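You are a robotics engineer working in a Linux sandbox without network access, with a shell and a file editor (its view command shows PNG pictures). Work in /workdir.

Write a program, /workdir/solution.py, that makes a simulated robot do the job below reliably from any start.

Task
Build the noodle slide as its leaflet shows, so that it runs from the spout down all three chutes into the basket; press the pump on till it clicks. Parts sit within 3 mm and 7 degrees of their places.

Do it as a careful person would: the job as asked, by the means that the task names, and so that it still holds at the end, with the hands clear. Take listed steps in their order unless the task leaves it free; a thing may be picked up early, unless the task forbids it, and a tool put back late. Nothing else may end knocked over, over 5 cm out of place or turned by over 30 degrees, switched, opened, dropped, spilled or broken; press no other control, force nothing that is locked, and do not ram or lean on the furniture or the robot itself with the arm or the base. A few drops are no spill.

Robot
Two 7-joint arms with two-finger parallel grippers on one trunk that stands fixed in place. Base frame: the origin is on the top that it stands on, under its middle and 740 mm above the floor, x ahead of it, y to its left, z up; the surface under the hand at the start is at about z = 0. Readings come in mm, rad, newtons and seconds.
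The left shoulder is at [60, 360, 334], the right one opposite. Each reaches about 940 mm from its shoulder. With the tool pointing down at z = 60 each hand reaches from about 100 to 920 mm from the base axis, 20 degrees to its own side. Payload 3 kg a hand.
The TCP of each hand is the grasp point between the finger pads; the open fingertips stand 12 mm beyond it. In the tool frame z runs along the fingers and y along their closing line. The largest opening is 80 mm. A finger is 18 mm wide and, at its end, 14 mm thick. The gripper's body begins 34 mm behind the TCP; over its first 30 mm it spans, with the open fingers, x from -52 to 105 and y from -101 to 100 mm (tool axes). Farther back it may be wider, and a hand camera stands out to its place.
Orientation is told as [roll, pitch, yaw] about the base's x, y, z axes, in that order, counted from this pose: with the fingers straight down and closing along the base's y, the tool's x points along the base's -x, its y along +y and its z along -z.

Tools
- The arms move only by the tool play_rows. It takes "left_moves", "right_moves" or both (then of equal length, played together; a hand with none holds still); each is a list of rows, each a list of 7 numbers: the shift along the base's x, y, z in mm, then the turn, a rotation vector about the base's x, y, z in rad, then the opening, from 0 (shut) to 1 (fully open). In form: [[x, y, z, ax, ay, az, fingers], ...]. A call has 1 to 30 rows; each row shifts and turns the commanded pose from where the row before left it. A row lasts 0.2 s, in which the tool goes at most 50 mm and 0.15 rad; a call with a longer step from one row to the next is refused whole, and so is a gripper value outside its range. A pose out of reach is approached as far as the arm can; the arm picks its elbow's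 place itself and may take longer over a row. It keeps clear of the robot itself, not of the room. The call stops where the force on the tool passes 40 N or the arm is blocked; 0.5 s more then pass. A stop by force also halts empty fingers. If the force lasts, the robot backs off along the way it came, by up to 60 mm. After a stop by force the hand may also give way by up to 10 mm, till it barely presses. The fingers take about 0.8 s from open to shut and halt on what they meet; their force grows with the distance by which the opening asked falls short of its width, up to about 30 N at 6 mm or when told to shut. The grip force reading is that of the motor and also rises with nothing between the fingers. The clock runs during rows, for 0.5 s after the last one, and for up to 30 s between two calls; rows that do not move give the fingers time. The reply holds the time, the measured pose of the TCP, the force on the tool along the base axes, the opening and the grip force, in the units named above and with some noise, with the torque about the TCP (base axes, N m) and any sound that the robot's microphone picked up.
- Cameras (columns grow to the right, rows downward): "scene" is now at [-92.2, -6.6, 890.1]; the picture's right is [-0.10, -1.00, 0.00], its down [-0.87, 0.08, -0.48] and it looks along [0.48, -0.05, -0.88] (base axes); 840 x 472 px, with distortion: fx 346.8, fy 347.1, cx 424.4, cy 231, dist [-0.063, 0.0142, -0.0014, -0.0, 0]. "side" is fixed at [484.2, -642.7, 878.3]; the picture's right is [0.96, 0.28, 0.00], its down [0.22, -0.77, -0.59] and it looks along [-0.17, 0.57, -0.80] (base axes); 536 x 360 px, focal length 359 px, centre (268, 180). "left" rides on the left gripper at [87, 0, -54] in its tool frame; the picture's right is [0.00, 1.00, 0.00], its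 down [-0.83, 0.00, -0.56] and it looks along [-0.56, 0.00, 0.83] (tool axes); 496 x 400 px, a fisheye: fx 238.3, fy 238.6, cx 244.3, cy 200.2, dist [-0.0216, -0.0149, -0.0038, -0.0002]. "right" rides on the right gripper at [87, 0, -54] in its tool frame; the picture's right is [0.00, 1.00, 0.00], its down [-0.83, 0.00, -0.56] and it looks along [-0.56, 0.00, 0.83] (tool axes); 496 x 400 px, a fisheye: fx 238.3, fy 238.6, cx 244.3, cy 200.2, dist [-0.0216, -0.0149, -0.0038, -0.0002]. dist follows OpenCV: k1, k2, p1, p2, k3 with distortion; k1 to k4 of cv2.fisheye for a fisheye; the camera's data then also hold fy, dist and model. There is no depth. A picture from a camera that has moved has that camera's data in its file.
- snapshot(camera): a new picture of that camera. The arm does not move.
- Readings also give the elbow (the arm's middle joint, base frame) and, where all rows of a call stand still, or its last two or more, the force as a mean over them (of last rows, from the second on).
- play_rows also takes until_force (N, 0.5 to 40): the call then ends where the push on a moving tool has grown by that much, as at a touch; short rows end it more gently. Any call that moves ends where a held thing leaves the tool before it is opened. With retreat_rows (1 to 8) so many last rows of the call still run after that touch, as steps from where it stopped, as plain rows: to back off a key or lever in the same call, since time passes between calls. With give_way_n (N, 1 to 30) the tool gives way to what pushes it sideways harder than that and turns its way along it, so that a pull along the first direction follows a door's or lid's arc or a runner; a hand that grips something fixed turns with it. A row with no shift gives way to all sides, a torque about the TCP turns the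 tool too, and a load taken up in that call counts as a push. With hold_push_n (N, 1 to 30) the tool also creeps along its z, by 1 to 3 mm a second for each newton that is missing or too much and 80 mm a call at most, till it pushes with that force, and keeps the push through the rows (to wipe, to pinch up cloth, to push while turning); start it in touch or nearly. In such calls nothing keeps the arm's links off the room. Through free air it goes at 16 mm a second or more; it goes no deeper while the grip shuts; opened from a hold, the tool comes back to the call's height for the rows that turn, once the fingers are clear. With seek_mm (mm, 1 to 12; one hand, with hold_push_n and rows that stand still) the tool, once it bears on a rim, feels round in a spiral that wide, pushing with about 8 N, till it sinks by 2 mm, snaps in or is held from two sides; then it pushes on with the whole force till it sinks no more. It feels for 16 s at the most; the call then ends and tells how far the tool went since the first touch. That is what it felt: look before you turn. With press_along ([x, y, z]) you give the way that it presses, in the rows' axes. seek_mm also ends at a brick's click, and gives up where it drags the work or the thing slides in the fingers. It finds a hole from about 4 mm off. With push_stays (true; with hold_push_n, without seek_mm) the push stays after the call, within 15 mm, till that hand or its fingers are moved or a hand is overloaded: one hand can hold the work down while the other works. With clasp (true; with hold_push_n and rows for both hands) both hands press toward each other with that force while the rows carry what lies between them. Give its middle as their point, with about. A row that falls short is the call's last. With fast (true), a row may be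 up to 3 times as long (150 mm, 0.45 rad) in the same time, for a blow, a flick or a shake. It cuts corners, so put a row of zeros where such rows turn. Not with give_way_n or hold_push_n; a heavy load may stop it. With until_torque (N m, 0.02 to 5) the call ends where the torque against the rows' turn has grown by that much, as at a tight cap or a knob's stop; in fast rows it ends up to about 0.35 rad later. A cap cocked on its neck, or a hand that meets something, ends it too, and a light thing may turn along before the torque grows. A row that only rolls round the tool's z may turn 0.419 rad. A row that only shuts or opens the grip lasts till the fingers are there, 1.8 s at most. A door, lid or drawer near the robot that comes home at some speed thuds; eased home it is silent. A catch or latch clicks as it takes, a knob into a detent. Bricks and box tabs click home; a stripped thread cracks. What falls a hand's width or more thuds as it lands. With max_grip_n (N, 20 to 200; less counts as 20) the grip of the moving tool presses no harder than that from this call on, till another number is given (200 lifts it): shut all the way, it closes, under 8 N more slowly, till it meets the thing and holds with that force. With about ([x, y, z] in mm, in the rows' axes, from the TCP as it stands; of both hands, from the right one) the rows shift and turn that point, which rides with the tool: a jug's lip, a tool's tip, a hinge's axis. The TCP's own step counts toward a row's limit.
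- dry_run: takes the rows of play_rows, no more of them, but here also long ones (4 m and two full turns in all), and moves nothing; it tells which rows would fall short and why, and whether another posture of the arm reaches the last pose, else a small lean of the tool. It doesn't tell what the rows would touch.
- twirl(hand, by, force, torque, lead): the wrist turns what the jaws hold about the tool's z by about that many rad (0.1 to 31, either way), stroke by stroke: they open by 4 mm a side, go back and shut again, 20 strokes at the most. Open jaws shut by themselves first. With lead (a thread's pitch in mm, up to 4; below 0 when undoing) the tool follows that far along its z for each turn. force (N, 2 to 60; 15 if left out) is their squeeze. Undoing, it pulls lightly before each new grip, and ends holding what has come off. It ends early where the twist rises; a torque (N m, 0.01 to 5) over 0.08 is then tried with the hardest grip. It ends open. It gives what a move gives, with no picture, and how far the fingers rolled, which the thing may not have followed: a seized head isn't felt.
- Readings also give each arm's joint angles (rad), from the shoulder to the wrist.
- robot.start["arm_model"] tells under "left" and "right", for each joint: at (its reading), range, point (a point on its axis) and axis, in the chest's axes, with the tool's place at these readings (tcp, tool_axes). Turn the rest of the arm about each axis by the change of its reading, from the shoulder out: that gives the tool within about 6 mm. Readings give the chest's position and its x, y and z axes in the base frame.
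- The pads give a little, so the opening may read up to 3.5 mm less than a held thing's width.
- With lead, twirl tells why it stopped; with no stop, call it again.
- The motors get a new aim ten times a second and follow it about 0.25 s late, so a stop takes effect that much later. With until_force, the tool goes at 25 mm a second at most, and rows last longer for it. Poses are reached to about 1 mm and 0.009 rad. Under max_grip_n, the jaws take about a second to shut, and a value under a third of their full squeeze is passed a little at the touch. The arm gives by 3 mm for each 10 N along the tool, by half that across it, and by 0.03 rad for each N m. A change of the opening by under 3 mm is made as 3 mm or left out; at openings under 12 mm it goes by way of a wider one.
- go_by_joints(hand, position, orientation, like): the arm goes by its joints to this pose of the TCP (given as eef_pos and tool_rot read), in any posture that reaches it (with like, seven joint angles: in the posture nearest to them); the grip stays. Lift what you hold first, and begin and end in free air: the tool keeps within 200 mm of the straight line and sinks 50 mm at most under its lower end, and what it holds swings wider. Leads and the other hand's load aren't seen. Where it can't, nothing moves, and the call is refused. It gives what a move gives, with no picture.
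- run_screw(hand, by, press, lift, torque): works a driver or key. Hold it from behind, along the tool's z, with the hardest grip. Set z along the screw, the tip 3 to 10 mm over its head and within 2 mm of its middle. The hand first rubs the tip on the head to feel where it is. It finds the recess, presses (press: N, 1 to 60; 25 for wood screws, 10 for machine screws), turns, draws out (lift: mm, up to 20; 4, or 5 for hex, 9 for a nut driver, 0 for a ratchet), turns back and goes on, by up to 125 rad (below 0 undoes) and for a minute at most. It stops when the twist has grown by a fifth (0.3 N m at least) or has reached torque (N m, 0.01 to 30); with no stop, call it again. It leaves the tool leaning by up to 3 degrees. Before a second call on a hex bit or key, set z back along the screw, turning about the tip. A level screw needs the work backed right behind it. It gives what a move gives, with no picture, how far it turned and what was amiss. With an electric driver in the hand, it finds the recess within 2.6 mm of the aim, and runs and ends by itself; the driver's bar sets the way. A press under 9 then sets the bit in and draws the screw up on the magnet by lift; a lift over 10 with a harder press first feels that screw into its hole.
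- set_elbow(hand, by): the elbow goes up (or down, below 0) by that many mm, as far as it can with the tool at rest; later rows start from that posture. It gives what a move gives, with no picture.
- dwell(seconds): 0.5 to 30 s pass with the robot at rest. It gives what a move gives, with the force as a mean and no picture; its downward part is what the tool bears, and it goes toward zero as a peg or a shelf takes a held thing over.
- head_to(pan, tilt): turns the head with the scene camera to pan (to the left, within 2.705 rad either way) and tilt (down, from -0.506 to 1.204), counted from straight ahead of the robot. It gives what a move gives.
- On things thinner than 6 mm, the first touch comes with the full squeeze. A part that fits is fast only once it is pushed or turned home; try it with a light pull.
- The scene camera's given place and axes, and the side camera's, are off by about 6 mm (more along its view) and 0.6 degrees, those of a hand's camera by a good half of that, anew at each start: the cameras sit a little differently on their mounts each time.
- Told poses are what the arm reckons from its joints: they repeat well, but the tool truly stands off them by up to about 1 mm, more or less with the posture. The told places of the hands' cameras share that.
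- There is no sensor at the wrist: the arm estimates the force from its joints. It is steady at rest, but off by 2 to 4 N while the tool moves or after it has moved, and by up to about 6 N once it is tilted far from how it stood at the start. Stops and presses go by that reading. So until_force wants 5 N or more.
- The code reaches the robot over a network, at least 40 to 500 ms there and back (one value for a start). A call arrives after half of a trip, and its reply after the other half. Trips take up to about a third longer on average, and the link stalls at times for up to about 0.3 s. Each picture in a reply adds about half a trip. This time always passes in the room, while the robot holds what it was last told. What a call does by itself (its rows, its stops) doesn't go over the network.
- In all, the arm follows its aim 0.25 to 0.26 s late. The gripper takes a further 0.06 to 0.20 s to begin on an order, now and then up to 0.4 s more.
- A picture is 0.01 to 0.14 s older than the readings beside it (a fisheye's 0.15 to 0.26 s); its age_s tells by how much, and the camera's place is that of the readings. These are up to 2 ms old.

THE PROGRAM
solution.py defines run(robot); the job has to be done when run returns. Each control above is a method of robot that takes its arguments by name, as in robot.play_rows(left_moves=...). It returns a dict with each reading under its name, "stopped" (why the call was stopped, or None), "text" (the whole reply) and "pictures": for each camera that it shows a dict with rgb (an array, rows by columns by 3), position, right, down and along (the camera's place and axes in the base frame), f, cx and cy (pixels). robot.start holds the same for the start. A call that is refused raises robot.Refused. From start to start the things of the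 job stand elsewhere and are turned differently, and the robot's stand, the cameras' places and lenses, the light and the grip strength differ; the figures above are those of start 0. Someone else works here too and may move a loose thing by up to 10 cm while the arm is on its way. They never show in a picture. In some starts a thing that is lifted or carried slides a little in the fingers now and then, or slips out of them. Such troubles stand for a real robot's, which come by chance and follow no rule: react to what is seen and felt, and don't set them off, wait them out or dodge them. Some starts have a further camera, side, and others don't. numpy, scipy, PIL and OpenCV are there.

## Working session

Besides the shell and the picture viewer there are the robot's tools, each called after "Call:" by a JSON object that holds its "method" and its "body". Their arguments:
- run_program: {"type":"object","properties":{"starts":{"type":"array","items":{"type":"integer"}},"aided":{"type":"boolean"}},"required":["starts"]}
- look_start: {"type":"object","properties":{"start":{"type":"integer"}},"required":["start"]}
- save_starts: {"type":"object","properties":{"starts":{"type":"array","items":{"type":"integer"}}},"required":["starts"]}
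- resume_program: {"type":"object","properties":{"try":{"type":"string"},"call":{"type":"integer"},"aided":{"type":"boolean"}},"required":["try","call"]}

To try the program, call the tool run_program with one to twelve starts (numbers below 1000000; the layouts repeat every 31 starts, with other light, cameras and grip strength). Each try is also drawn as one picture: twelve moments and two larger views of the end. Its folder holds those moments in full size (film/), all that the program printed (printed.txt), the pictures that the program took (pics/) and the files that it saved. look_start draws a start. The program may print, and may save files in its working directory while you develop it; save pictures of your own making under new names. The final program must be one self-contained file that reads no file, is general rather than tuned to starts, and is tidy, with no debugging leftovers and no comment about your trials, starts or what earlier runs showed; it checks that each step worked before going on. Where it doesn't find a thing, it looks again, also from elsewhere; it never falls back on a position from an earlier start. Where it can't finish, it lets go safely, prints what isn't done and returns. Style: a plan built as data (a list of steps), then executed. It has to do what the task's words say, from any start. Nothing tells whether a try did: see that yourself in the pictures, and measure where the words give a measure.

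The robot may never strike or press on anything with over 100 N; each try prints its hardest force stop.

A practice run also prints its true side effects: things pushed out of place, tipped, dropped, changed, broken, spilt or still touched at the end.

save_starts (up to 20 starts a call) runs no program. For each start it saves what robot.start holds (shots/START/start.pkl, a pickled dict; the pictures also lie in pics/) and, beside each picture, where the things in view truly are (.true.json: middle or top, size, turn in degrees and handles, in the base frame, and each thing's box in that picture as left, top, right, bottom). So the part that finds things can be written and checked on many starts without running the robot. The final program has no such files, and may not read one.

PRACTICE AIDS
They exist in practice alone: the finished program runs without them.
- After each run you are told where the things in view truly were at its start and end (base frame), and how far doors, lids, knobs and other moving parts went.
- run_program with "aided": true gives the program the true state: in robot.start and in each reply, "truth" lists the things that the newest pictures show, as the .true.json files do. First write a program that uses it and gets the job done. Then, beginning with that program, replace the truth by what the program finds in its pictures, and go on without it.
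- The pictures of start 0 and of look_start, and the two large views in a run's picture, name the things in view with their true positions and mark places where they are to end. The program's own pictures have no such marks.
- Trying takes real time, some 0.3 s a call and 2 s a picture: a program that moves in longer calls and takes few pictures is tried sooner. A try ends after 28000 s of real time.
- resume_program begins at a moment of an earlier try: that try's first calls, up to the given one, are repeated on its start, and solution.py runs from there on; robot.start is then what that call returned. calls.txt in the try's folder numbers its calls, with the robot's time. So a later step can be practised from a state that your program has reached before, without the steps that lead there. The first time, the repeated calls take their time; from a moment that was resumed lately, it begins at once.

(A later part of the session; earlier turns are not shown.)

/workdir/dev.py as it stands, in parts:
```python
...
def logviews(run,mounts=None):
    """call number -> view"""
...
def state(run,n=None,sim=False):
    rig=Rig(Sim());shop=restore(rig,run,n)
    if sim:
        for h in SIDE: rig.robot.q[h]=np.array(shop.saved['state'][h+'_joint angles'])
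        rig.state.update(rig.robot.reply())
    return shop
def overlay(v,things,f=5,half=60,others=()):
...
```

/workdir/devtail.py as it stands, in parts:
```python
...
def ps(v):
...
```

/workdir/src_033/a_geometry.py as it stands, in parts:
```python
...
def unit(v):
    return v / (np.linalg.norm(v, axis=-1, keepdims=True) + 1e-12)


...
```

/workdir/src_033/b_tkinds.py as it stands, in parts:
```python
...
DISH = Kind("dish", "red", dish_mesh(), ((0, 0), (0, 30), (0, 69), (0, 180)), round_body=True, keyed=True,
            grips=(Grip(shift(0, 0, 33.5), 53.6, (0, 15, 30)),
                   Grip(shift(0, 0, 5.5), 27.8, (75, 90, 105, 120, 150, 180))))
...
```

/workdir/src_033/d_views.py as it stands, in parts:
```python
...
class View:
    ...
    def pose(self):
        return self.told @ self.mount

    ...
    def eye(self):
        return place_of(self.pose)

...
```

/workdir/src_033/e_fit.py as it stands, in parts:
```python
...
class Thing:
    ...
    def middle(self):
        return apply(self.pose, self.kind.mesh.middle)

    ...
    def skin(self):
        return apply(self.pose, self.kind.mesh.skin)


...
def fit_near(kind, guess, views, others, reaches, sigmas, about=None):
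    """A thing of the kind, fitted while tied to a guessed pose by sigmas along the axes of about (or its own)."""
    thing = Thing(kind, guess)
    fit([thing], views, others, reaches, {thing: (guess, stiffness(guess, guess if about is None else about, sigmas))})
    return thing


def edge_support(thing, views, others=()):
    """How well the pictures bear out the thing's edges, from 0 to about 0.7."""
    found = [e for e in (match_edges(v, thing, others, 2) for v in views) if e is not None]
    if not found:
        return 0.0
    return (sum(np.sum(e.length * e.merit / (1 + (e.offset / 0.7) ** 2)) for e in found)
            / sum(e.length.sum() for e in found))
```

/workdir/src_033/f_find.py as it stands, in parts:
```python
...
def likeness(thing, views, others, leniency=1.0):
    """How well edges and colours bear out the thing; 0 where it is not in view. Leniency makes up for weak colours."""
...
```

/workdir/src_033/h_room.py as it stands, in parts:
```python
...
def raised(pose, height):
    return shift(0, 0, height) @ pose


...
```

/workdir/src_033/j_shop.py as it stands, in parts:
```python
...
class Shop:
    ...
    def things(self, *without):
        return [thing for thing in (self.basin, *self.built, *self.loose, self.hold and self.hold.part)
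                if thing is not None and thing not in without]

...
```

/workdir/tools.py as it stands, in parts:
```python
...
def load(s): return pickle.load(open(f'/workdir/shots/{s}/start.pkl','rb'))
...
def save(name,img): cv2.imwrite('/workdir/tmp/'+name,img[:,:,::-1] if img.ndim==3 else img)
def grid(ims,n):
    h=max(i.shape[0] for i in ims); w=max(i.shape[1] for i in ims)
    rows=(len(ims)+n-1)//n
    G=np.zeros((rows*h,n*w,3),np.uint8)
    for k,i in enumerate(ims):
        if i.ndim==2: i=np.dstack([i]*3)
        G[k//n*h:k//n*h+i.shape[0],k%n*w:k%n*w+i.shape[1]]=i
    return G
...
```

Call:
{"method": "run_program", "body": {"starts": [201]}}

```text
start 201: the program ran to its end; ended at 1180 s after 417 calls; force stops 0; side effects: none; picture: runs/034_start201/film.png
truly, at the start (base frame, mm): noodle slide basin middle [376.0, -31.0, 25.0], turned -4.0 degrees; bamboo joint middle [165.0, -240.0, 15.0], turned 86.0 degrees; bamboo chute middle [213.0, 186.0, 32.0], turned 10.0 degrees; bamboo joint middle [404.0, -431.0, 36.0], turned -30.0 degrees; bamboo joint middle [241.0, -263.0, 36.0], turned 99.0 degrees; bamboo chute middle [369.0, 364.0, 32.0], turned -76.0 degrees; bamboo joint middle [398.0, -316.0, 36.0], turned 107.0 degrees; bamboo joint middle [503.0, -186.0, 36.0], turned 50.0 degrees; bamboo joint middle [260.0, -327.0, 36.0], turned -147.0 degrees; bamboo chute middle [522.0, 330.0, 24.0], turned -99.0 degrees; noodle basket middle [400.0, -234.0, 33.0], turned -91.0 degrees; spring onion dish middle [214.0, -480.0, 19.0], turned 63.0 degrees; riser pipe middle [465.0, -405.0, 85.0], turned -90.0 degrees; water spout middle [257.0, 406.0, 26.0], turned -27.0 degrees; water pump middle [313.0, -420.0, 28.0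], turned 145.0 degrees; noodle slide leaflet middle [650.0, -24.0, 133.0], turned -93.0 degrees
truly, at the end (base frame, mm): noodle slide basin middle [376.0, -31.0, 25.0], turned -4.0 degrees; bamboo joint middle [165.0, -240.0, 15.0], turned 86.0 degrees; bamboo chute middle [213.0, 186.0, 32.0], turned 10.0 degrees; bamboo joint middle [403.0, -428.0, 36.0], turned -31.0 degrees; bamboo joint middle [243.0, -257.0, 36.0], turned 98.0 degrees; bamboo chute middle [369.0, 364.0, 32.0], turned -76.0 degrees; bamboo joint middle [399.0, -313.0, 36.0], turned 106.0 degrees; bamboo joint middle [506.0, -185.0, 36.0], turned 49.0 degrees; bamboo joint middle [261.0, -321.0, 36.0], turned -148.0 degrees; bamboo chute middle [522.0, 330.0, 24.0], turned -99.0 degrees; noodle basket middle [402.0, -231.0, 33.0], turned -92.0 degrees; spring onion dish middle [550.0, 93.0, 19.0], turned 153.0 degrees; riser pipe middle [464.0, -403.0, 85.0], turned -91.0 degrees; water spout middle [257.0, 406.0, 26.0], turned -27.0 degrees; water pump middle [311.0, -420.0, 28.0], turned -105.0 degrees
fit dish (red post): the fingers did not get hold of the dish
fit dish (red post): the fingers did not get hold of the dish
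fit dish (red post): the dish is not where it was
fit dish (red post): the dish is not where it was
fit dish (red post): the dish is not where it was
fit dish (red post): the dish is not where it was
fit dish (red post): the dish has slipped out of the fingers
fit dish (red post): the fingers did not get hold of the dish
fit dish (red post): the dish is not where it was
fit dish (red post): the fingers did not get hold of the dish
fit dish (red post): the fingers did not get hold of the dish
fit dish (red post): the fingers did not get hold of the dish
fit dish (red post): the dish is not where it was
fit dish (red post): the dish is not where it was
fit dish (red post): the dish is not where it was
Not done: fit dish (red post), fit basket (ring), fit pump (black post), press pump (black post), fit joint (first green post), fit chute (first green post), fit joint (second green post), fit joint (second green post), fit chute (second green post), fit joint (third green post), fit joint (third green post), fit joint (third green post), fit chute (third green post), fit riser (black post), fit spout (black post), inspect
calls 417 pics 118 cpu 299 clock [1179.7]
```

```bash
cd /workdir && grep -v "basin seen" runs/034_start201/notes.txt | grep -E "dish|pick|gripped|loose seen|held seen|TROUBLE|effort|aside|hand over|set down|deliver" | cut -c1-160 | head -110
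```

```text
44 dish (212.6 -463.7 13.7 y-123.7 t69.3) 0.36 7
76 STEP fit dish (red post) 0
76 effort dish c2
76 pick right (212.6 -463.7 13.7 y-123.7 t69.3) (225.2 -475.6 34.1 y0.0 t45.0) 73.75
81    loose seen <-0.5 0.3 0.3|-0.4 0.7 0.4> 0.36 0.54
81 dish (212.8 -463.9 13.2 y-113.1 t69.7) 0.36 6
84    gripped dish 16.80 32.08 <-0.2 -0.3 -2.0|-0.0 0.2 0.1> [3.7 -1.6 4.3] 
86 TROUBLE the fingers did not get hold of the dish
103 dish (202.9 -452.6 18.1 y-106.4 t72.6) 0.29 4
103 STEP fit dish (red post) 0
103 effort dish c2
103 pick right (202.9 -452.6 18.1 y-106.4 t72.6) (216.6 -465.0 36.5 y0.0 t45.0) 75.20
108    loose seen <0.9 0.1 -0.7|0.1 -2.1 0.1> 0.33 0.56
108 dish (202.8 -452.4 18.1 y-111.4 t71.7) 0.29 5
111    gripped dish 15.00 31.72 <0.6 0.1 -2.7|0.1 -0.3 0.2> [1.8 1.5 7.4] 
113 TROUBLE the fingers did not get hold of the dish
124 dish (191.0 -445.9 12.8 y-87.1 t69.3) 0.30 3
124 STEP fit dish (red post) 0
124 effort dish c2
124 pick right (191.0 -445.9 12.8 y-87.1 t69.3) (200.0 -455.6 36.1 y-15.6 t48.4) 77.13
126    loose seen <-2.3 0.3 1.2|-0.1 1.9 -0.2> 0.35 0.98
126 dish (190.9 -446.2 13.3 y-85.1 t69.1) 0.31 4
129    gripped dish 34.30 31.39 <-0.9 -0.6 -0.5|0.1 0.3 0.0> [1.5 0.8 -2.0] 
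131    held seen <0.3 1.5 -0.2|1.8 0.0 3.2> 0.50 1
131 deliver right (390.9 205.5 43.9 y167.3 t48.3)
133 aside (400.8 193.6 21.0 y94.9 t69.1)
134    set down (400.9 193.4 21.4 y94.5 t69.0) [1.7 2.1 1.4]
147 dish (400.1 194.4 31.4 y129.1 t68.6) 0.43 4
147 STEP fit dish (red post) 0
147 effort dish 1
147 pick right (400.1 194.4 31.4 y129.1 t68.6) (399.8 199.3 35.4 y92.7 t6.4) 75.00
153    loose seen <-0.3 -1.4 -1.6|-2.6 2.5 0.1> 0.11 1.77
153 TROUBLE the dish is not where it was
163 dish (400.4 193.9 31.3 y129.2 t68.7) 0.31 5
163 STEP fit dish (red post) 0
163 effort dish 1
163 pick right (400.4 193.9 31.3 y129.2 t68.7) (400.1 198.8 35.3 y93.3 t6.3) 75.00
168    loose seen <-0.4 -1.0 -0.8|-2.9 1.7 0.2> 0.16 0.85
168 TROUBLE the dish is not where it was
178 dish (400.4 194.0 31.2 y88.6 t68.6) 0.32 5
178 STEP fit dish (red post) 0
178 effort dish 1
178 pick right (400.4 194.0 31.2 y88.6 t68.6) (400.1 198.8 35.2 y93.0 t6.4) 75.00
183    loose seen <0.6 -1.0 -0.6|-3.6 0.8 0.4> 0.15 0.93
183 TROUBLE the dish is not where it was
193 dish (400.4 194.1 31.2 y83.0 t68.7) 0.28 5
193 STEP fit dish (red post) 0
193 effort dish 1
193 pick right (400.4 194.1 31.2 y83.0 t68.7) (400.2 199.0 35.2 y93.2 t6.3) 75.00
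198    loose seen <0.4 -0.6 -0.5|-3.2 1.2 -0.3> 0.16 0.88
198 TROUBLE the dish is not where it was
208 dish (400.4 194.0 30.7 y87.5 t68.5) 0.31 5
208 STEP fit dish (red post) 0
208 effort dish 1
208 pick right (400.4 194.0 30.7 y87.5 t68.5) (400.2 198.9 34.7 y93.0 t6.5) 75.00
213    loose seen <0.2 -1.2 -0.8|-4.1 -0.6 -0.6> 0.16 0.78
213 dish (400.7 194.0 30.5 y85.1 t68.6) 0.25 6
216    gripped dish 26.60 27.80 <-0.6 -0.2 -0.1|-0.1 -0.0 0.1> [1.4 0.3 -0.8] 
218 TROUBLE the dish has slipped out of the fingers
229 dish (399.4 197.7 22.4 y80.1 t41.3) 0.24 4
229 STEP fit dish (red post) 0
229 pick left (399.4 197.7 22.4 y80.1 t41.3) (398.5 220.2 49.5 y-87.6 t11.3) 30.00
232    loose seen <0.0 0.2 -0.4|-0.9 0.0 -0.3> 0.28 0.51
232 dish (399.4 197.6 22.7 y79.6 t41.7) 0.25 5
235    gripped dish 0.00 53.60 <0.1 -0.5 0.6|-0.1 -0.1 -0.1> [-0.4 0.4 0.8] 
237 TROUBLE the fingers did not get hold of the dish
246 dish (544.0 102.5 0.0 y68.3 t0.0) 0.23 3
246 STEP fit dish (red post) 0
246 pick left (544.0 102.5 0.0 y68.3 t0.0) (544.0 102.5 35.5 y-6.7 t0.0) 0.00
248    loose seen <-0.7 -0.9 0.4|1.1 -0.7 -1.1> 0.11 1.61
248 TROUBLE the dish is not where it was
260 dish (549.3 79.7 24.3 y169.5 t70.4) 0.25 5
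260 STEP fit dish (red post) 0
260 effort dish c2
260 pick right (549.3 79.7 24.3 y169.5 t70.4) (539.0 89.9 46.6 y-168.0 t30.0) 73.85
266    loose seen <-0.2 -1.4 -1.3|1.8 1.5 -1.0> 0.24 0.88
266 dish (549.6 79.7 24.4 y177.3 t70.6) 0.24 6
269    gripped dish 15.00 31.92 <1.0 -0.2 -2.0|0.1 0.1 -0.2> [1.5 0.6 6.6] 
271 TROUBLE the fingers did not get hold of the dish
284 dish (538.1 66.7 23.0 y117.1 t70.3) 0.34 4
284 STEP fit dish (red post) 0
284 effort dish c2
284 pick right (538.1 66.7 23.0 y117.1 t70.3) (525.2 72.2 45.5 y-144.0 t30.0) 74.30
289    loose seen <0.7 -0.7 -2.2|-0.5 2.8 -1.1> 0.25 1.81
289 dish (538.5 66.7 23.0 y123.1 t70.0) 0.27 5
292    gripped dish 0.00 32.03 <1.8 -0.1 -3.0|0.3 0.3 -0.1> [-1.2 -1.9 8.7] 
294 TROUBLE the fingers did not get hold of the dish
305 dish (558.5 80.8 24.6 y92.1 t69.1) 0.34 4
305 STEP fit dish (red post) 0
305 effort dish c2
305 pick left (558.5 80.8 24.6 y92.1 t69.1) (544.3 103.7 49.8 y-24.0 t0.0) 69.14
309    loose seen <0.5 -1.3 -1.3|0.7 -1.2 0.8> 0.52 1.84
309 dish (559.1 80.6 25.4 y105.1 t70.0) 0.31 5
312    gripped dish 1.00 45.87 <-2.5 -1.2 -8.4|0.0 -0.6 -0.1> [-1.2 2.1 16.5] 
314 TROUBLE the fingers did not get hold of the dish
326 search [549.2 93.3] dish
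338 search [370.0 -31.0] dish
350 dish (542.1 77.9 27.4 y49.2 t66.7) 0.38 2
350 STEP fit dish (red post) 0
350 effort dish 3
350 pick right (542.1 77.9 27.4 y49.2 t66.7) (541.1 82.1 35.6 y-119.0 t26.7) 82.50
356    loose seen <0.7 2.0 1.4|3.4 0.4 -0.5> 0.13 1.89
356 TROUBLE the dish is not where it was
367 dish (535.5 81.2 27.0 y57.3 t73.9) 0.17 5
367 STEP fit dish (red post) 0
367 effort dish 1
367 pick right (535.5 81.2 27.0 y57.3 t73.9) (536.6 85.2 33.4 y-126.3 t21.9) 90.00
373    loose seen <0.9 -1.9 1.8|-3.2 0.6 0.6> 0.11 2.26
373 TROUBLE the dish is not where it was
384 search [544.8 94.8] dish
```

```bash
cd /workdir && export OMP_NUM_THREADS=1 OPENBLAS_NUM_THREADS=1 && cat pv.py | head -40; sed -n 80,140p dev.py; cat devtail.py | head -70
```

```text
from dev import *
V=logviews(sys.argv[1]);I=eval(sys.argv[2]) if len(sys.argv)>2 else [];f=float(sys.argv[3]) if len(sys.argv)>3 else 1
if not I: print(list(V));sys.exit()
ims=[]
for i in [min(V,key=lambda k:abs(k-i)) for i in I]:
    im=up(V[i].rgb.astype('u1')[::-1,::-1][:,30:-30].copy(),f);cv2.putText(im,str(i),(3,18),0,.6,(255,255,0),2);ims.append(im)
save('a.png',grid(ims,min(len(ims),int(1750/ims[0].shape[1]))))
            v.tool=rig.tool(v.cam) if v.cam in SIDE else None
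        elif not isinstance(rep,str) and n!='dry_run': rig.state.update(rep)
    return V
def state(run,n=None,sim=False):
    rig=Rig(Sim());shop=restore(rig,run,n)
    if sim:
        for h in SIDE: rig.robot.q[h]=np.array(shop.saved['state'][h+'_joint angles'])
        rig.state.update(rig.robot.reply())
    return shop
def overlay(v,things,f=5,half=60,others=()):
    c=v.pixels(things[0].middle[None])[0].round().astype(int);x0,y0=np.maximum(c-half,0)
    im=up(v.rgb.astype('u1')[y0:y0+2*half,x0:x0+2*half].copy(),f)
    for t,col in zip(things,((255,0,0),(0,255,255),(255,255,255))):
        e=match_edges(v,t,others,2)
        if e is None: continue
        for p in (v.pixels(e.points)-[x0,y0]+.5)*f-.5: cv2.circle(im,tuple(int(round(a)) for a in p),1,col,-1)
    out=np.zeros((2*half*f,2*half*f,3),'u1');out[:im.shape[0],:im.shape[1]]=im
    return out[::-1,::-1].copy()

import pickle, time, traceback, os
def ps(v):
    if isinstance(v,np.ndarray) and v.shape==(4,4):
        if abs(v[2,2])>.9 and np.linalg.norm(v[:3,3])<25 and gap_between(np.eye(4),v)[1]<25:
            return '<%.1f %.1f %.1f|%.1f %.1f %.1f>'%tuple(step_between(np.eye(4),v)*[1,1,1,57.3,57.3,57.3])
        w=v@FINGERS_DOWN if v[2,2]<-.5 else v
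        return '(%.1f %.1f %.1f y%.1f t%.1f)'%(*v[:3,3],yaw_of(w),tilt_of(w))
    if isinstance(v,np.ndarray): return str(v.round(1).tolist()).replace(',','')
    if isinstance(v,float): return '%.2f'%v
    return str(v)
NOTES=[];REC=[None]
def note(*a):
    line=('%d '%REC[0].n if REC[0] else '')+' '.join(ps(v) for v in a);NOTES.append(line)
    if VERBOSE: print(line)
VERBOSE=False
class Recorder:
    def __init__(s,robot,n=0): s.robot=robot;s.start=robot.start;s.Refused=robot.Refused;s.log=[];s.n=n;REC[0]=s
    def __getattr__(s,name):
        def call(**k):
            s.n+=1
            try: r=getattr(s.robot,name)(**k)
            except s.Refused as e:
                s.log.append((name,k,'REFUSED '+str(e)));note('REFUSED',name,e);raise
            s.log.append((name,k,dict(r)))
            if r.get('stopped') and name!='dry_run': note('   stop:',r['stopped'][:90])
            for key in r:
                if 'sound' in key or 'heard' in key: note('   sound:',key,r[key])
            return r
        return call
def dev_run(robot,body):
    rec=Recorder(robot);t0=time.process_time()
    try: body(rec)
    except Exception: traceback.print_exc();NOTES.append(traceback.format_exc())
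    print('calls',rec.n,'pics',sum(c[0]=='snapshot' for c in rec.log),'cpu %.0f'%(time.process_time()-t0),'clock',[c[2]['time'] for c in rec.log if 'time' in c[2] and not isinstance(c[2],str)][-1:])
    pickle.dump((STATES,RAW),open('states.pkl','wb'));pickle.dump((dict(robot.start),rec.log,rec.n-len(rec.log)),open('log.pkl','wb'));open('notes.txt','w').write('\n'.join(NOTES)+'\n')
def resumed(robot):
    S=pickle.load(open('/workdir/shots/0/start.pkl','rb'))
    robot.start={**S,**robot.start};return Rig(robot)
STATES={};RAW={};KN={k.name:k for k in (LEAFLET,BASIN,PAD,*PARTS)}
def dump(shop):
    if not isinstance(shop.rig.robot,Recorder) or shop.hold: return
    def th(t):
        for v in t.views:
            if id(v) not in RAW:
                d={k:x for k,x in v.__dict__.items() if k not in('colours','mount')};d['rgb']=v.rgb.astype('u1');d['pads']=[]
                d['cam']=[c for c,m in shop.rig.mounts.items() if m is v.mount][0];RAW[id(v)]=d;KEEP.append(v)
        return t.kind.name,t.pose.copy(),[id(v) for v in t.views],t.clicked
    STATES[REC[0].n]=dict(basin=th(shop.basin),loose=[th(t) for t in shop.loose],
        stacks={k:[th(t) for t in v] for k,v in shop.stacks.items()},mounts={k:m.copy() for k,m in shop.rig.mounts.items()},asked=dict(shop.rig.asked),state={k:v for k,v in shop.rig.state.items() if k!='pictures'})
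KEEP=[]
def restore(rig,run,n=None):
    import glob
    S,raw=pickle.load(open(glob.glob(f'/workdir/runs/{run}*/states.pkl')[0],'rb'));S=S[n or min(S)];shop=Shop(rig);V={}
    for c in rig.mounts: rig.mounts[c][:]=S['mounts'][c]
    def view(i):
        if i not in V:
            v=V[i]=View.__new__(View);v.__dict__.update(raw[i]);v.rgb=v.rgb.astype('f4');v.colours=colour_maps(v.rgb);v.mount=rig.mounts[v.cam]
        return V[i]
    def th(t): return Thing(KN[t[0]],t[1],[view(i) for i in t[2]],(*t,True)[3])
    shop.basin=th(S['basin']);shop.loose=[th(t) for t in S['loose']+S.get('scenery',[])]
    shop.stacks={k:[th(t) for t in v] for k,v in S['stacks'].items()};rig.asked=S['asked'];shop.floor=FLOOR;shop.saved=S
    return shop
def resume(robot,run,n,steps=None):
    def body(rec):
        rec.n=n;shop=restore(resumed(rec),run,n)
        B=Builder(shop);B.surveyed=True;print('left',len(carry_out(B)));clear_hands(B)
    dev_run(robot,body)
```

```bash
cd /workdir && cat src/e_fit.py; sed -n 1,400p src/f_find.py | grep -n "^def \|^class "; grep -n "def likeness" -A32 src/f_find.py
```

```text
# ---------------------------------------------------------------------------
# Fitting a shape's edges to pictures
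# ---------------------------------------------------------------------------

CONVINCING = 0.16     # the least likeness at which a thing counts as seen
CERTAIN = 0.24        # and the least at which it needs no second look
STRIKING = 0.30       # and the least at which two pictures are enough
GAMMA = 2.2           # blur is even only in linear light
DEBUG = False  #DEV


@dataclass(eq=False)
class Thing:
    kind: Kind
    pose: np.ndarray
    views: list = field(default_factory=list)       # pictures that show it where it now is
    clicked: bool = False

    @property
    def middle(self):
        return apply(self.pose, self.kind.mesh.middle)

    @property
    def skin(self):
        return apply(self.pose, self.kind.mesh.skin)


def hidden_by(things, eye, points):
    """Which points lie behind one of the things."""
    distance = np.linalg.norm(points - eye, axis=1)
    rays = (points - eye) / distance[:, None]
    hidden = np.zeros(len(points), bool)
    for thing in things:
        offset, radius = thing.middle - eye, thing.kind.mesh.radius
        along = rays @ offset
        near = (offset @ offset - along ** 2 < radius ** 2) & (along - radius < distance) & ~hidden
        if near.any():
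            depth = thing.kind.mesh.depth(apply(inv(thing.pose), eye), rays[near] @ thing.pose[:3, :3])
            hidden[near] = depth < distance[near] - 2.0
    return hidden


@dataclass
class Edges:
    """A thing's visible edge samples in one view, and where the picture has edges near them."""
    points: np.ndarray
    across: np.ndarray      # px that a sample moves across its edge for a shift of 1 mm
    length: np.ndarray      # px of edge that it stands for
    offset: np.ndarray      # px to the edge in the picture
    merit: np.ndarray


def match_edges(view, thing, others, reach):
    """Looks up to reach px to both sides of each visible edge sample."""
    mesh, pose, eye = thing.kind.mesh, thing.pose, view.eye
    own_eye = apply(inv(pose), eye)
    facing = np.einsum("nkj,nj->nk", mesh.edge_faces, mesh.edge_points - own_eye) < 0
    outline = facing[:, 0] != facing[:, 1]
    index = np.flatnonzero(outline | (facing[:, 0] & mesh.edge_sharp))
    if thing not in view.pads:
        points = apply(pose, mesh.edge_points[index])
        index = index[view.shows(points, view.pixels(points))]
    stride = len(index) // 600 + 1
    index = index[::stride]
    distance = np.linalg.norm(mesh.edge_points[index] - own_eye, axis=1)
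    rays = (mesh.edge_points[index] - own_eye) / distance[:, None]
    across = np.cross(rays, mesh.edge_spans[index])
    length = np.linalg.norm(across, axis=1) * stride * view.focal[0] / distance
    across = unit(across) * np.sign(np.sum(across * mesh.edge_faces[index].sum(axis=1), axis=1))[:, None]
    points = apply(pose, mesh.edge_points[index])
    keep = (mesh.depth(own_eye, unit(rays + across * 1e-4)) > distance - 1.5) & ~hidden_by(others, eye, points)
    if keep.sum() < 8:
        return None
    index, points, distance, length = index[keep], points[keep], distance[keep], length[keep]
    across = across[keep] @ pose[:3, :3].T
    middle = view.pixels(points)
    stroke = view.pixels(points + across * (distance / view.focal[0])[:, None]) - middle
    steps = np.arange(-round(2 * reach) - 5, round(2 * reach) + 6) / 2
    line = middle[:, None] + stroke[:, None] * steps[:, None]
    rgb, match = sample(view.rgb, line), np.zeros(line.shape[:2])
    for colour in np.unique(mesh.edge_colours[index]):
        own = mesh.edge_colours[index] == colour
        match[own] = view.match(COLOURS[colour], line[own])
    light = rgb ** GAMMA / 255
    slope = np.linalg.norm(light[:, 5:-3] - light[:, 3:-5], axis=2)
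    contrast = np.linalg.norm(rgb[:, 5:-3] - rgb[:, 3:-5], axis=2) / (rgb[:, 4:-4].mean(axis=2) + 40)
    drop = (match[:, :-8] + match[:, 2:-6] - match[:, 6:-2] - match[:, 8:]) / 2
    merit = contrast / (contrast + 0.15) * (0.6 + 0.6 * drop * outline[index, None])
    peak = (slope[:, 1:-1] >= slope[:, :-2]) & (slope[:, 1:-1] > slope[:, 2:])
    merit = merit[:, 1:-1] * peak
    steps = steps[5:-5]
    best = np.argmax(merit * (1 - 0.5 * (steps / reach) ** 2), axis=1)
    row = np.arange(len(best))
    before, at, after = (slope[row, best + k] for k in range(3))
    offset = steps[best] + np.clip(0.25 * (after - before) / (2 * at - before - after + 1e-6), -0.3, 0.3)
    return Edges(points, across * (view.focal[0] / distance)[:, None], length, offset, merit[row, best])


def stiffness(pose, about, sigmas):
    """Weights that tie a pose to a guess: three sigmas in mm, three in degrees, along the axes of about."""
    lever = np.cross(np.eye(3), place_of(about) - place_of(pose))
    rows = np.block([[np.eye(3), -lever], [np.zeros((3, 3)), np.eye(3)]])
    rows = np.kron(np.eye(2), about[:3, :3].T) @ rows
    rows /= (np.array(sigmas) * np.repeat([1, np.pi / 180], 3))[:, None]
    return rows.T @ rows


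def fit(things, views, others=(), reaches=(4, 3, 2, 2), ties=None, mounts=()):
    """Moves the things (and the camera mounts that are given) till their edges meet those in the views.

    ties maps a thing to a pose that is guessed for it and the stiffness of that guess."""
    size = 6 * (len(things) + len(mounts))
    for reach in reaches:
        rows, offsets, weights = [np.zeros((0, size))], [np.zeros(0)], [np.zeros(0)]
        for view, thing in [(v, t) for v in views for t in (*things, *(v.pads if mounts else ()))]:
            edges = match_edges(view, thing, [t for t in (*things, *others) if t is not thing], reach)
            if edges is None:
                continue
            J = np.zeros((len(edges.points), size))
            if thing in things:
                k, turning = things.index(thing), np.cross(edges.points - place_of(thing.pose), edges.across)
                J[:, 6 * k:6 * k + 6] = np.hstack([edges.across, turning])
            for k, mount in enumerate(mounts, len(things)):
                if mount is view.mount:
                    axes, turning = view.pose[:3, :3], np.cross(edges.points - view.eye, edges.across)
                    J[:, 6 * k:6 * k + 6] = -np.hstack([edges.across @ axes, turning @ axes])
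            rows.append(J)
            offsets.append(edges.offset)
            weights.append(edges.merit * edges.length / max(1.0, edges.length.sum() / 250))
        J, offset, weight = np.concatenate(rows), np.concatenate(offsets), np.concatenate(weights)
        tied = np.diag(np.resize([0.05] * 3 + [20.0] * 3, size))
        pull = np.zeros(size)
        guesses = [(thing.pose, *(ties or {}).get(thing, (thing.pose, np.zeros((6, 6))))) for thing in things]
        guesses += [(mount, np.eye(4), stiffness(mount, mount, [2, 2, 5, 0.3, 0.3, 0.3])) for mount in mounts]
        for k, (now, guess, stiff) in enumerate(guesses):
            tied[6 * k:6 * k + 6, 6 * k:6 * k + 6] += stiff
            pull[6 * k:6 * k + 6] = stiff @ step_between(now, guess)
        step = np.zeros(size)
        for tolerance in (0.7 * reach, 0.4 * reach, 0.25 * reach):
            w = weight / (1 + ((offset - J @ step) / tolerance) ** 2)
            step = np.linalg.solve(J.T @ (J * w[:, None]) + tied, J.T @ (w * offset) + pull)
        for k, thing in enumerate(things):
            thing.pose = nudged(thing.pose, step[6 * k:6 * k + 6])
        for k, mount in enumerate(mounts, len(things)):
            mount[:] = mount @ nudged(np.eye(4), step[6 * k:6 * k + 6])


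def fit_near(kind, guess, views, others, reaches, sigmas, about=None):
    """A thing of the kind, fitted while tied to a guessed pose by sigmas along the axes of about (or its own)."""
    thing = Thing(kind, guess)
    fit([thing], views, others, reaches, {thing: (guess, stiffness(guess, guess if about is None else about, sigmas))})
    return thing


def edge_support(thing, views, others=()):
    """How well the pictures bear out the thing's edges, from 0 to about 0.7."""
    found = [e for e in (match_edges(v, thing, others, 2) for v in views) if e is not None]
    if not found:
        return 0.0
    return (sum(np.sum(e.length * e.merit / (1 + (e.offset / 0.7) ** 2)) for e in found)
            / sum(e.length.sum() for e in found))
7:def colour_vote(views, colour, points, known):
25:def templates(kind):
48:def square_ends(kind):
54:def nearest_views(views, point, count):
59:def colour_share(thing, colour, patch, views, others):
72:def likeness(thing, views, others, leniency=1.0):
81:def overlaps(thing, other):
87:def upright_tie(thing, z, give):
93:def best_fit(kind, guesses, views, others, reaches):
103:def settle_peg(thing, views, others):
113:def colour_volume(views, colour, known, grid):
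129:def proposals(kind, views, known, low, high, lift):
146:def levelled(thing):
152:def best_rival(thing, views, others, reaches):
165:def seen_near(kind, guesses, views, others, cell):
177:def witnesses(thing, others):
184:def find(kind, views, known, low, high, wanted, lift=0.0):
72:def likeness(thing, views, others, leniency=1.0):
73-    """How well edges and colours bear out the thing; 0 where it is not in view. Leniency makes up for weak colours."""
74-    shares = [colour_share(thing, colour, patch, views, others)
75-              for colour, patch in thing.kind.mesh.patches if colour != "any"]
76-    body = ramp(shares[0][0] / (shares[0][1] + 4), 0.08, 0.35)
77-    fills = [ramp(total / count, -0.25, 0.3) for total, count in shares if count > 5]
78-    return edge_support(thing, views, others) * min(1.0, leniency * body * np.mean(fills or 0))
79-
80-
81-def overlaps(thing, other):
82-    """Whether much of the thing would lie in the other, or under the leaflet."""
83-    axes = 2 if other.kind is LEAFLET else 3
84-    return np.mean(cKDTree(other.skin[:, :axes]).query(thing.skin[::3, :axes], distance_upper_bound=5)[0] < 5) > 0.3
85-
86-
87-def upright_tie(thing, z, give):
88-    """Ties a thing to standing straight at a height, within so many mm."""
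89-    guess = upright(*place_of(thing.pose)[:2], z, yaw_of(thing.pose))
90-    return {thing: (guess, stiffness(thing.pose, guess, [100, 100, give, 0.05, 0.05, 100]))}
91-
92-
93-def best_fit(kind, guesses, views, others, reaches):
94-    """The guessed pose that fits best once it is refined, as (likeness, thing)."""
95-    tried = []
96-    for pose in guesses:
97-        thing = Thing(kind, pose)
98-        fit([thing], views, others, reaches, None if kind in PARTS else upright_tie(thing, 0, 0.05))
99-        tried.append((likeness(thing, views, others), thing))
100-    return max(tried, key=lambda entry: entry[0])
101-
102-
103-def settle_peg(thing, views, others):
104-    """Turns a round part about its axis to where its peg and socket fit the views best. Tells how well they do."""
```

```bash
cd /workdir && export OMP_NUM_THREADS=1 OPENBLAS_NUM_THREADS=1 && cat > z1.py <<'E'
from dev import *
run_='034_start201'
S,_=pickle.load(open(f'runs/{run_}/states.pkl','rb'))
ims=[]
for n,calls in ((76,(81,)),(124,(126,)),(147,(142,146,153)),(229,(225,228,232)),(246,(248,)),(260,(266,)),(305,(309,)),(350,(356,))):
    shop=state(run_,n);V=logviews(run_,shop.rig.mounts)
    d=[t for t in shop.loose if t.kind is DISH][0]
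    for c in calls:
        c=min(V,key=lambda k:abs(k-c));v=V[c]
        dist=np.linalg.norm(v.eye-d.middle);half=50 if dist<200 else 25
        im=overlay(v,[d],f=300//(2*half),half=half,others=shop.things(d));cv2.putText(im,'%d %.2f %.2f'%(c,edge_support(d,[v]),likeness(d,[v],[])),(3,18),0,.6,(255,255,0),2);ims.append(im)
save('a.png',grid(ims,4))
E
python z1.py
```

```text
(no output)
```

View /workdir/tmp/a.png

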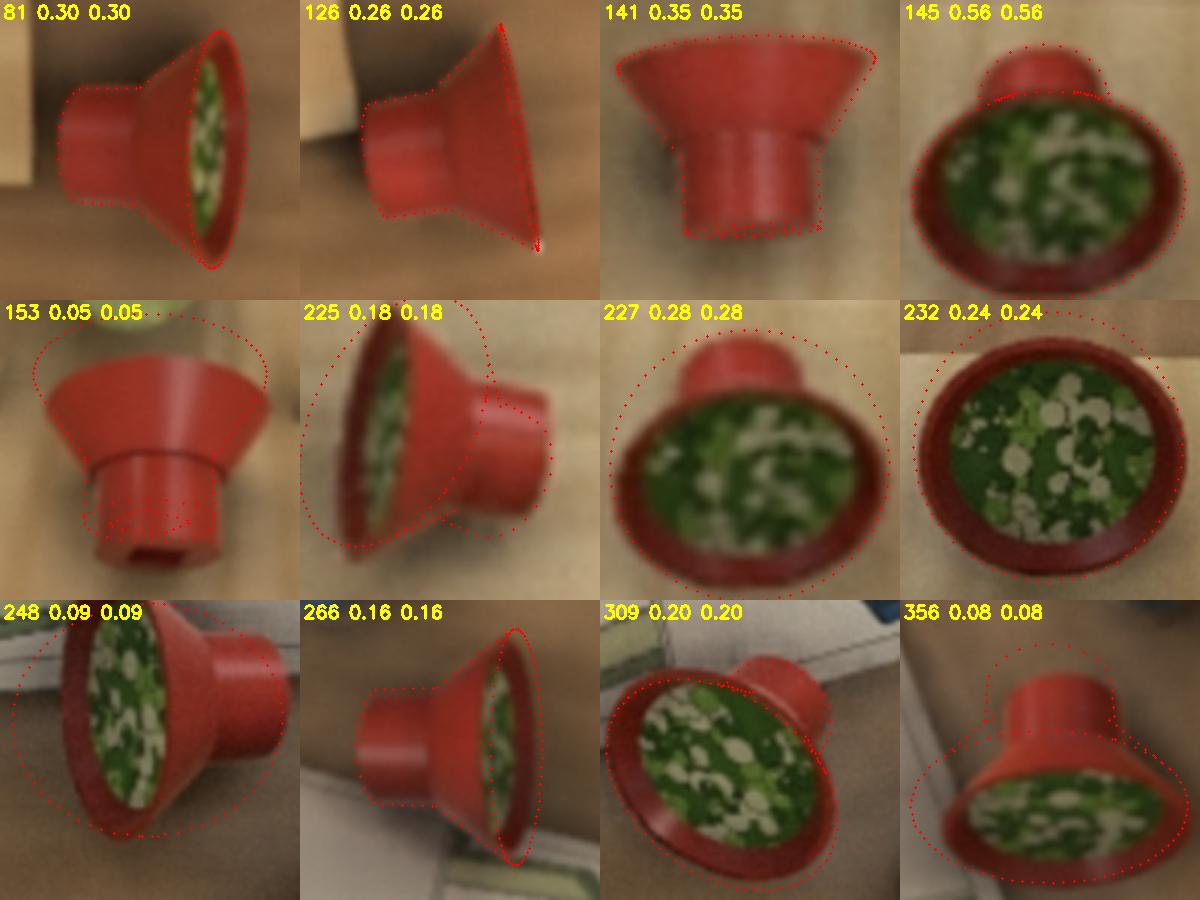

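```bash
cd /workdir && export OMP_NUM_THREADS=1 OPENBLAS_NUM_THREADS=1 && grep "^[0-9]* basin (" runs/034_start201/notes.txt | cut -c1-200; sed -n 1,105p src/g_rig.py; sed -n 128,215p src/f_find.py
```

```text
44 basin (377.3 -32.2 0.4 y-3.7 t0.0) 0.24 <0.0 0.0 0.0|0.0 0.0 0.0> <-3.5 8.8 10.4|1.3 0.8 0.0> <-0.6 -3.0 0.4|-0.5 -0.3 0.1>
44 basin (377.2 -32.0 0.4 y-3.7 t0.0) 0.24 <0.0 0.0 0.0|0.0 0.0 0.0> <-3.5 8.9 11.0|1.3 0.9 0.2> <-0.7 -3.0 0.4|-0.5 -0.3 0.1>


# ---------------------------------------------------------------------------
# The robot's controls
# ---------------------------------------------------------------------------

SIDE = {"left": 1, "right": -1}
OTHER = {"left": "right", "right": "left"}


class Trouble(Exception):
    """Something did not go as planned."""


class Unsure(Trouble):
    """The part is still held, but not as planned. Nothing else can have changed."""


class Rig:
    """The robot, in terms of poses and views."""

    def __init__(self, robot):
        self.robot, self.state = robot, dict(robot.start)
        self.arms = {hand: Arm(robot.start, hand) for hand in SIDE}
        self.mounts = {camera: np.eye(4) for camera in ("scene", *SIDE)}
        self.asked = dict.fromkeys(SIDE, MAX_OPENING)
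        self.last_moved = "left"
        self.sounds = []

    def call(self, control, **arguments):
        try:
            reply = getattr(self.robot, control)(**arguments)
        except self.robot.Refused as refusal:
            raise Trouble(f"{control} was refused: {refusal}") from None
        if control != "snapshot":
            self.state.update(reply)
        if "heard" in reply:
            self.sounds.append(str(reply["heard"]))
        return reply

    def tool(self, hand):
        pose = shift(self.state[f"{hand}_eef_pos"])
        pose[:3, :3] = Rotation.from_euler("xyz", self.state[f"{hand}_tool_rot"]).as_matrix()
        return pose @ FINGERS_DOWN

    def posture(self, hand):
        return np.array(self.state[f"{hand}_joint angles"])

    def width(self, hand):
        return self.state[f"{hand}_grip_width"]

    def force(self, hand):  #DEV
        return np.array(self.state[f"{hand}_wrist_force"])  #DEV
  #DEV
    def rows(self, hand, poses):
        fingers = min(1.0, self.asked[hand] / MAX_OPENING)
        return [[*step_between(a, b).tolist(), fingers] for a, b in zip([self.tool(hand), *poses], poses)]

    def play(self, hand, poses, **options):
        """Goes through the poses, one to a row. Returns the last reply."""
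        rows, self.last_moved = self.rows(hand, poses), hand
        for first in range(0, len(rows), 30):
            reply = self.call("play_rows", **{f"{hand}_moves": rows[first:first + 30]}, **options)
            if reply["stopped"]:
                break
        if "left the tool" in str(reply["stopped"]):    # the fingers have yet to shut, and the part to come to rest
            self.call("dwell", seconds=3)
        return reply

    def slide(self, hand, goal, mm=30.0, **options):
        """Goes straight to a pose, by so many mm a row. Returns why it stopped short, or None."""
        return self.play(hand, poses_between(self.tool(hand), goal, mm, mm / 300) + [goal], **options)["stopped"]

    def settle(self, hand, goal):
        """Goes to a pose close by, and corrects what it misses it by."""
        for _ in range(4):
            self.play(hand, [goal, goal])
            distance, angle = gap_between(self.tool(hand), goal)
            if distance < 0.6 and angle < 0.4:
                break

    def fingers(self, hand, opening):
        if opening != self.asked[hand]:
            self.asked[hand] = opening
            self.play(hand, [self.tool(hand)] * 2)

    def jump(self, hand, goal, posture):
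        """Goes by the joints to a pose and posture. Tells whether the robot found a way."""
        angles = Rotation.from_matrix((goal @ FINGERS_DOWN)[:3, :3]).as_euler("xyz")
        try:
            return not self.call("go_by_joints", hand=hand, position=place_of(goal).tolist(),
                                 orientation=angles.tolist(), like=posture.tolist())["stopped"]
        except Trouble:
            return False

    def look(self, camera):
        picture = self.call("snapshot", camera=camera)["pictures"][camera]
        hands, balls = [], [[[0, 0, 10, 60]]]       # the foot of the head's stand, and then the arms
        for hand, arm in self.arms.items():
            balls.append([[arm.shoulder[0] - back, arm.shoulder[1], 0, 88] for back in (0, 50, 100)])
            boxes = hand_boxes(self.width(hand))
            hands.append((self.tool(hand), np.delete(boxes, CAMERA_BOXES, axis=0) if hand == camera else boxes))
            seen = arm.ball_link < (4 if hand == camera else 7)
            balls.append(np.column_stack([arm.balls(self.posture(hand))[0], arm.ball_radius])[seen])
        told, pads = frame(picture["right"], picture["along"], picture["position"]), []

def proposals(kind, views, known, low, high, lift):
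    """Places between two corners, up to lift above the table, and how well each template fits the colours there."""
    cell, _, on, beside = templates(kind)
    margin, height, lifts = np.abs(beside[..., :2]).max(), on[..., 2].max() + 1, int(lift / cell) + 1
    xs, ys = (np.arange(a - margin * cell, b + (margin + 1) * cell, cell) for a, b in zip(low, high))
    grid = np.stack(np.meshgrid(xs, ys, np.arange(height + lifts - 1) * cell, indexing="ij"), axis=-1)
    vote = colour_volume(views, kind.colour, known, grid)
    strongest = np.lib.stride_tricks.sliding_window_view(vote, height, axis=2).max(axis=3)
    spots = np.argwhere(strongest[margin:-margin, margin:-margin, ::2] > (0.4 if kind in PARTS else -1))
    spots = spots * [1, 1, 2] + [margin, margin, 0]
    strides = np.array(vote.strides) // vote.itemsize
    index, flat = (spots @ strides)[:, None], vote.ravel()
    scores = [flat[index + a].mean(axis=1) - flat[index + b].mean(axis=1)
              for a, b in zip(on @ strides, beside @ strides)]
    return grid[tuple(spots.T)], np.array(scores)


def levelled(thing):
    """The pose, turned about the thing's middle till its axis is upright or level, whichever is nearer."""
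    tilt, axis = tilt_of(thing.pose), np.cross(thing.pose[:3, 2], Z)
    return shift(thing.middle) @ turn(axis, wrap(tilt, 90)) @ shift(-thing.middle) @ thing.pose


def best_rival(thing, views, others, reaches):
    """The thing or one of its look-alike poses, whichever fits best, as (likeness, thing)."""
    kind, tried = thing.kind, []
    steepest = max(tilt_of(pose) for pose in templates(kind)[1]) + 15
    for pose in [thing.pose] + [levelled(thing)] * kind.round_body:
        for rival in [pose] + [pose @ move for move in kind.rivals if tilt_of(pose @ move) < steepest]:
            _, seen = best_fit(kind, [rival], views, others, reaches)
            if kind.keyed:
                settle_peg(seen, views, others)
            tried.append(best_fit(kind, [seen.pose], views, others, (2, 2)))
    return max(tried, key=lambda entry: entry[0])


def seen_near(kind, guesses, views, others, cell):
    """The best fit within a cell or so of the guessed poses, as a list of (likeness, thing); empty if it is poor."""
    close = nearest_views(views, apply(guesses[0], kind.mesh.middle), 7)
    if len(close) < min(2, len(views)):
        return []
    _, thing = best_fit(kind, guesses, close, others, (1.4 * cell, cell, 3))
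    score, thing = best_rival(thing, close, others, (cell, 4, 3))
    DEBUG and print('   ',kind.name,round(score,2),thing.middle.round(),len(close))  #DEV
    thing.views = close
    return [(score, thing)] if score > CONVINCING and not any(overlaps(thing, other) for other in others) else []


def witnesses(thing, others):
    """Those of the thing's views that show enough of it, and bear it out each on its own."""
    edges = [match_edges(view, thing, others, 2) for view in thing.views]
    return [view for view, seen in zip(thing.views, edges)
            if seen is not None and seen.length.sum() > 50 and likeness(thing, [view], others) > 0.8 * CONVINCING]


def find(kind, views, known, low, high, wanted, lift=0.0):
    """Up to so many things of a kind, other than the known ones, as (likeness, thing), best first."""
    cell, poses = templates(kind)[:2]
    places, scores = proposals(kind, views, known, low, high, lift)
    found = []
    for _ in range(wanted + 7):
        certain = sum(score > CERTAIN and len(thing.views) > 2 for score, thing in found)
        if scores.max(initial=0) < 0.12 or certain == wanted:
            break
        near = np.linalg.norm(places - places[scores.max(axis=0).argmax()], axis=1) < 12 + kind.mesh.radius / 5
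        local = np.where(near, scores, 0)
        guesses = [shift(places[local[k].argmax()]) @ poses[k] for k in np.argsort(-local.max(axis=1))[:14]]
        scores[:, near] = 0
        for score, thing in seen_near(kind, guesses, views, known + [thing for _, thing in found], cell):
            found.append((score, thing))
            scores[:, cKDTree(thing.skin[:, :2]).query(places[:, :2])[0] < 8] = 0
    return sorted(found, key=lambda entry: -entry[0])
```

```bash
cd /workdir && export OMP_NUM_THREADS=1 OPENBLAS_NUM_THREADS=1 && cat > z2.py <<'E'
from dev import *
run_='034_start201'
for n,calls in ((147,range(135,154)),(260,range(247,267))):
    shop=state(run_,n);V=logviews(run_,shop.rig.mounts)
    d=[t for t in shop.loose if t.kind is DISH][0];print(ps(d.pose),d.middle)
    for c in calls:
        if c not in V: continue
        v=V[c];best=None
        for dz in (0,-5,-10,-15):
            t=fit_near(DISH,raised(d.pose,dz),[v],[],(6,4,3,2,2),[10,10,10,5,5,5]);s=likeness(t,[v],[])
            if best is None or s>best[0]: best=(s,t)
        t=best[1];ray=unit(t.middle-v.eye)
        ground=8 if n==147 else 0
        low=t.skin[:,2].min();on=t.middle+ray*(ground-low)/ray[2]
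        print(c,v.cam,'age %.2f'%v.age,'eye',v.eye.round(),'fit',t.middle.round(1),'%.2f'%best[0],'low %.1f'%low,'on ground',on.round(1),'axis',t.pose[:3,2].round(2))
E
python z2.py
```

```text
(400.1 194.4 31.4 y129.1 t68.6) [399.31 210.33  37.65]
141 left age 0.19 eye [403.  62. 291.] fit [398.6 212.3  34.3] 0.42 low 15.1 on ground [398.5 216.5  27.2] axis [-0.04  0.94  0.34]
143 left age 0.18 eye [253. 206. 292.] fit [399.9 210.9  35.9] 0.53 low 16.8 on ground [405.  211.   27.1] axis [-0.04  0.93  0.37]
145 left age 0.17 eye [397. 357. 292.] fit [399.7 210.7  38.2] 0.66 low 18.9 on ground [399.8 204.4  27.3] axis [-0.05  0.92  0.38]
147 left age 0.17 eye [548. 213. 292.] fit [398.1 209.4  35.3] 0.50 low 16.2 on ground [393.3 209.3  27.1] axis [-0.05  0.94  0.35]
153 right age 0.17 eye [406.  97. 146.] fit [401.3 208.7  28.7] 0.32 low 9.6 on ground [401.2 210.3  27.1] axis [-0.04  0.93  0.37]
(549.3 79.7 24.3 y169.5 t70.4) [546.38  95.58  30.04]
248 left age 0.19 eye [471. 108. 155.] fit [547.   95.3  31.1] 0.36 low 11.5 on ground [554.   94.2  19.6] axis [-0.17  0.93  0.33]
252 left age 0.19 eye [547. -44. 291.] fit [543.9  98.2  25.8] 0.38 low 6.5 on ground [543.9 101.7  19.3] axis [-0.17  0.91  0.38]
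256 left age 0.20 eye [397.  99. 291.] fit [544.6  96.6  29. ] 0.44 low 9.9 on ground [550.2  96.5  19.1] axis [-0.16  0.92  0.36]
258 left age 0.19 eye [539. 251. 290.] fit [546.   96.8  30. ] 0.43 low 10.9 on ground [546.3  90.4  19. ] axis [-0.18  0.92  0.36]
260 left age 0.17 eye [691. 106. 292.] fit [545.6  94.9  30.1] 0.38 low 10.4 on ground [539.8  94.5  19.7] axis [-0.19  0.93  0.32]
266 right age 0.19 eye [555.  93. 197.] fit [546.3  94.9  19.5] 0.33 low 0.5 on ground [546.3  94.9  19. ] axis [-0.17  0.92  0.36]
```

```bash
cd /workdir && for d in runs/02[5-9]* runs/03[0-4]*; do [ -f $d/notes.txt ] && echo "$(basename $d | sed s/start//) $(grep "^[0-9]* basin (" $d/notes.txt | sed -n 2p | sed 's/.*t0.0) //; s/<0.0 0.0 0.0|0.0 0.0 0.0> //')"; done | awk 'NF>3' | cut -c1-100; sed -n 105,125p src/g_rig.py
```

```text
028_124 0.33 <-5.4 1.4 -1.3|0.2 -0.1 0.1> <0.2 -4.3 -2.3|-0.4 0.4 -0.2>
028_127 0.38 <5.5 -3.8 -1.5|0.0 -0.2 0.0> <-0.2 -1.8 -7.3|-0.2 0.1 0.2>
028_130 0.36 <-1.2 -4.0 -2.5|0.3 -0.0 0.1> <0.5 -0.2 -2.0|-0.2 -0.2 0.4>
028_131 0.37 <-0.1 2.3 7.2|0.1 -0.2 -0.0> <1.2 0.6 -0.7|-0.0 -0.2 -0.2>
028_132 0.36 <-0.4 -1.3 3.3|0.1 0.2 -0.1> <1.6 0.2 -5.4|0.1 0.2 0.4>
028_133 0.35 <-0.1 -0.9 -1.8|0.3 -0.0 -0.2> <-1.2 0.2 -1.3|0.2 0.3 0.1>
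028_134 0.36 <-2.8 2.6 -1.2|-0.2 -0.5 -0.1> <-3.7 1.1 4.8|-0.1 0.1 0.2>
028_136 0.37 <0.6 2.7 5.8|0.2 -0.2 -0.1> <-1.6 -0.4 -3.6|-0.5 -0.3 -0.2>
030_137 0.37 <-1.5 -0.5 7.2|-0.1 -0.4 -0.1> <2.6 1.8 -1.8|0.2 0.0 -0.1>
030_138 0.34 <1.0 -1.1 -2.4|0.2 -0.1 0.4> <0.4 -2.5 4.0|-0.1 0.0 -0.1>
030_139 0.37 <3.0 -1.0 -1.3|-0.2 -0.1 0.4> <-0.7 -4.3 -2.5|-0.3 0.3 0.2>
030_140 0.40 <0.7 -2.0 9.4|-0.3 -0.5 -0.1> <-0.6 -2.1 -9.3|0.1 0.3 -0.2>
030_141 0.32 <-2.0 -0.7 -2.2|0.1 0.1 0.0> <0.5 -1.7 0.1|-0.1 0.2 0.0>
030_142 0.32 <-0.6 -2.1 0.5|-0.3 0.3 -0.2> <0.2 -2.5 3.5|0.3 -0.5 -0.3>
030_143 0.33 <-2.0 1.4 -4.0|0.1 0.3 0.1> <-0.8 1.9 0.4|0.1 -0.1 0.1>
030_144 0.36 <-0.9 -0.5 -9.3|0.1 -0.2 0.0> <-1.0 0.8 0.3|-0.3 -0.2 -0.1>
031_145 0.38 <-1.7 -3.0 -5.0|-0.0 -0.3 0.1> <-4.2 1.2 -7.8|0.1 -0.1 -0.3>
031_146 0.34 <1.6 2.0 -3.7|-0.5 -0.1 0.0> <0.0 1.5 2.3|-0.0 -0.1 -0.4>
031_147 0.38 <1.9 3.0 -2.0|0.3 0.1 -0.2> <-2.5 -2.3 -3.8|-0.1 0.1 0.3>
031_148 0.34 <0.8 1.1 -4.6|-0.3 0.3 -0.1> <1.4 -3.3 -8.3|-0.2 0.3 0.1>
031_149 0.33 <3.0 -0.1 -3.9|0.1 0.1 -0.2> <0.4 3.0 0.9|-0.2 0.1 0.1>
031_150 0.38 <2.3 -1.3 8.1|-0.2 -0.1 0.3> <0.6 -4.1 -7.6|0.0 0.2 -0.1>
031_151 0.40 <1.8 -0.1 -5.4|0.2 -0.1 -0.3> <0.8 3.4 5.8|0.1 -0.2 -0.1>
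031_152 0.34 <0.1 4.1 -1.8|-0.2 -0.0 0.0> <-3.2 -1.4 -4.8|-0.0 -0.1 -0.3>
032_153 0.32 <2.2 4.4 3.3|-0.2 -0.1 0.2> <-3.4 -0.1 2.8|-0.1 -0.2 -0.3>
032_154 0.39 <3.1 -0.2 3.3|0.2 -0.2 -0.2> <-0.3 1.5 -1.4|0.4 -0.1 0.2>
032_156 0.36 <-2.3 1.5 1.2|-0.3 0.2 -0.5> <0.8 2.1 2.0|-0.1 -0.1 -0.1>
032_157 0.35 <-1.6 2.1 -2.8|-0.1 0.2 0.2> <-0.1 3.2 -0.8|0.5 -0.4 0.2>
032_159 0.37 <-0.6 2.0 -4.1|-0.4 0.2 0.1> <-1.8 2.5 1.2|0.2 0.2 0.2>
032_160 0.40 <-3.8 1.3 0.6|-0.1 0.0 -0.1> <-0.1 -0.5 5.8|-0.2 0.0 -0.1>
032_166 0.36 <-0.8 -1.6 4.9|0.0 -0.1 0.0> <3.8 1.1 -2.4|0.1 0.0 -0.1>
032_181 0.36 <-3.0 -2.4 -8.1|-0.1 -0.0 0.2> <-0.4 1.7 5.7|-0.0 -0.2 0.1>
034_201 0.24 <-3.5 8.9 11.0|1.3 0.9 0.2> <-0.7 -3.0 0.4|-0.5 -0.3 0.1>
        told, pads = frame(picture["right"], picture["along"], picture["position"]), []
        if camera in SIDE:
            told = self.tool(camera) @ CAMERA_ON_TOOL
            pads = [Thing(PAD, self.tool(camera) @ turn(Z, a) @ shift(0, self.width(camera) / 2, 0)) for a in (0, 180)]
        return View(picture, told, self.mounts[camera], hands, np.concatenate(balls), pads)
```

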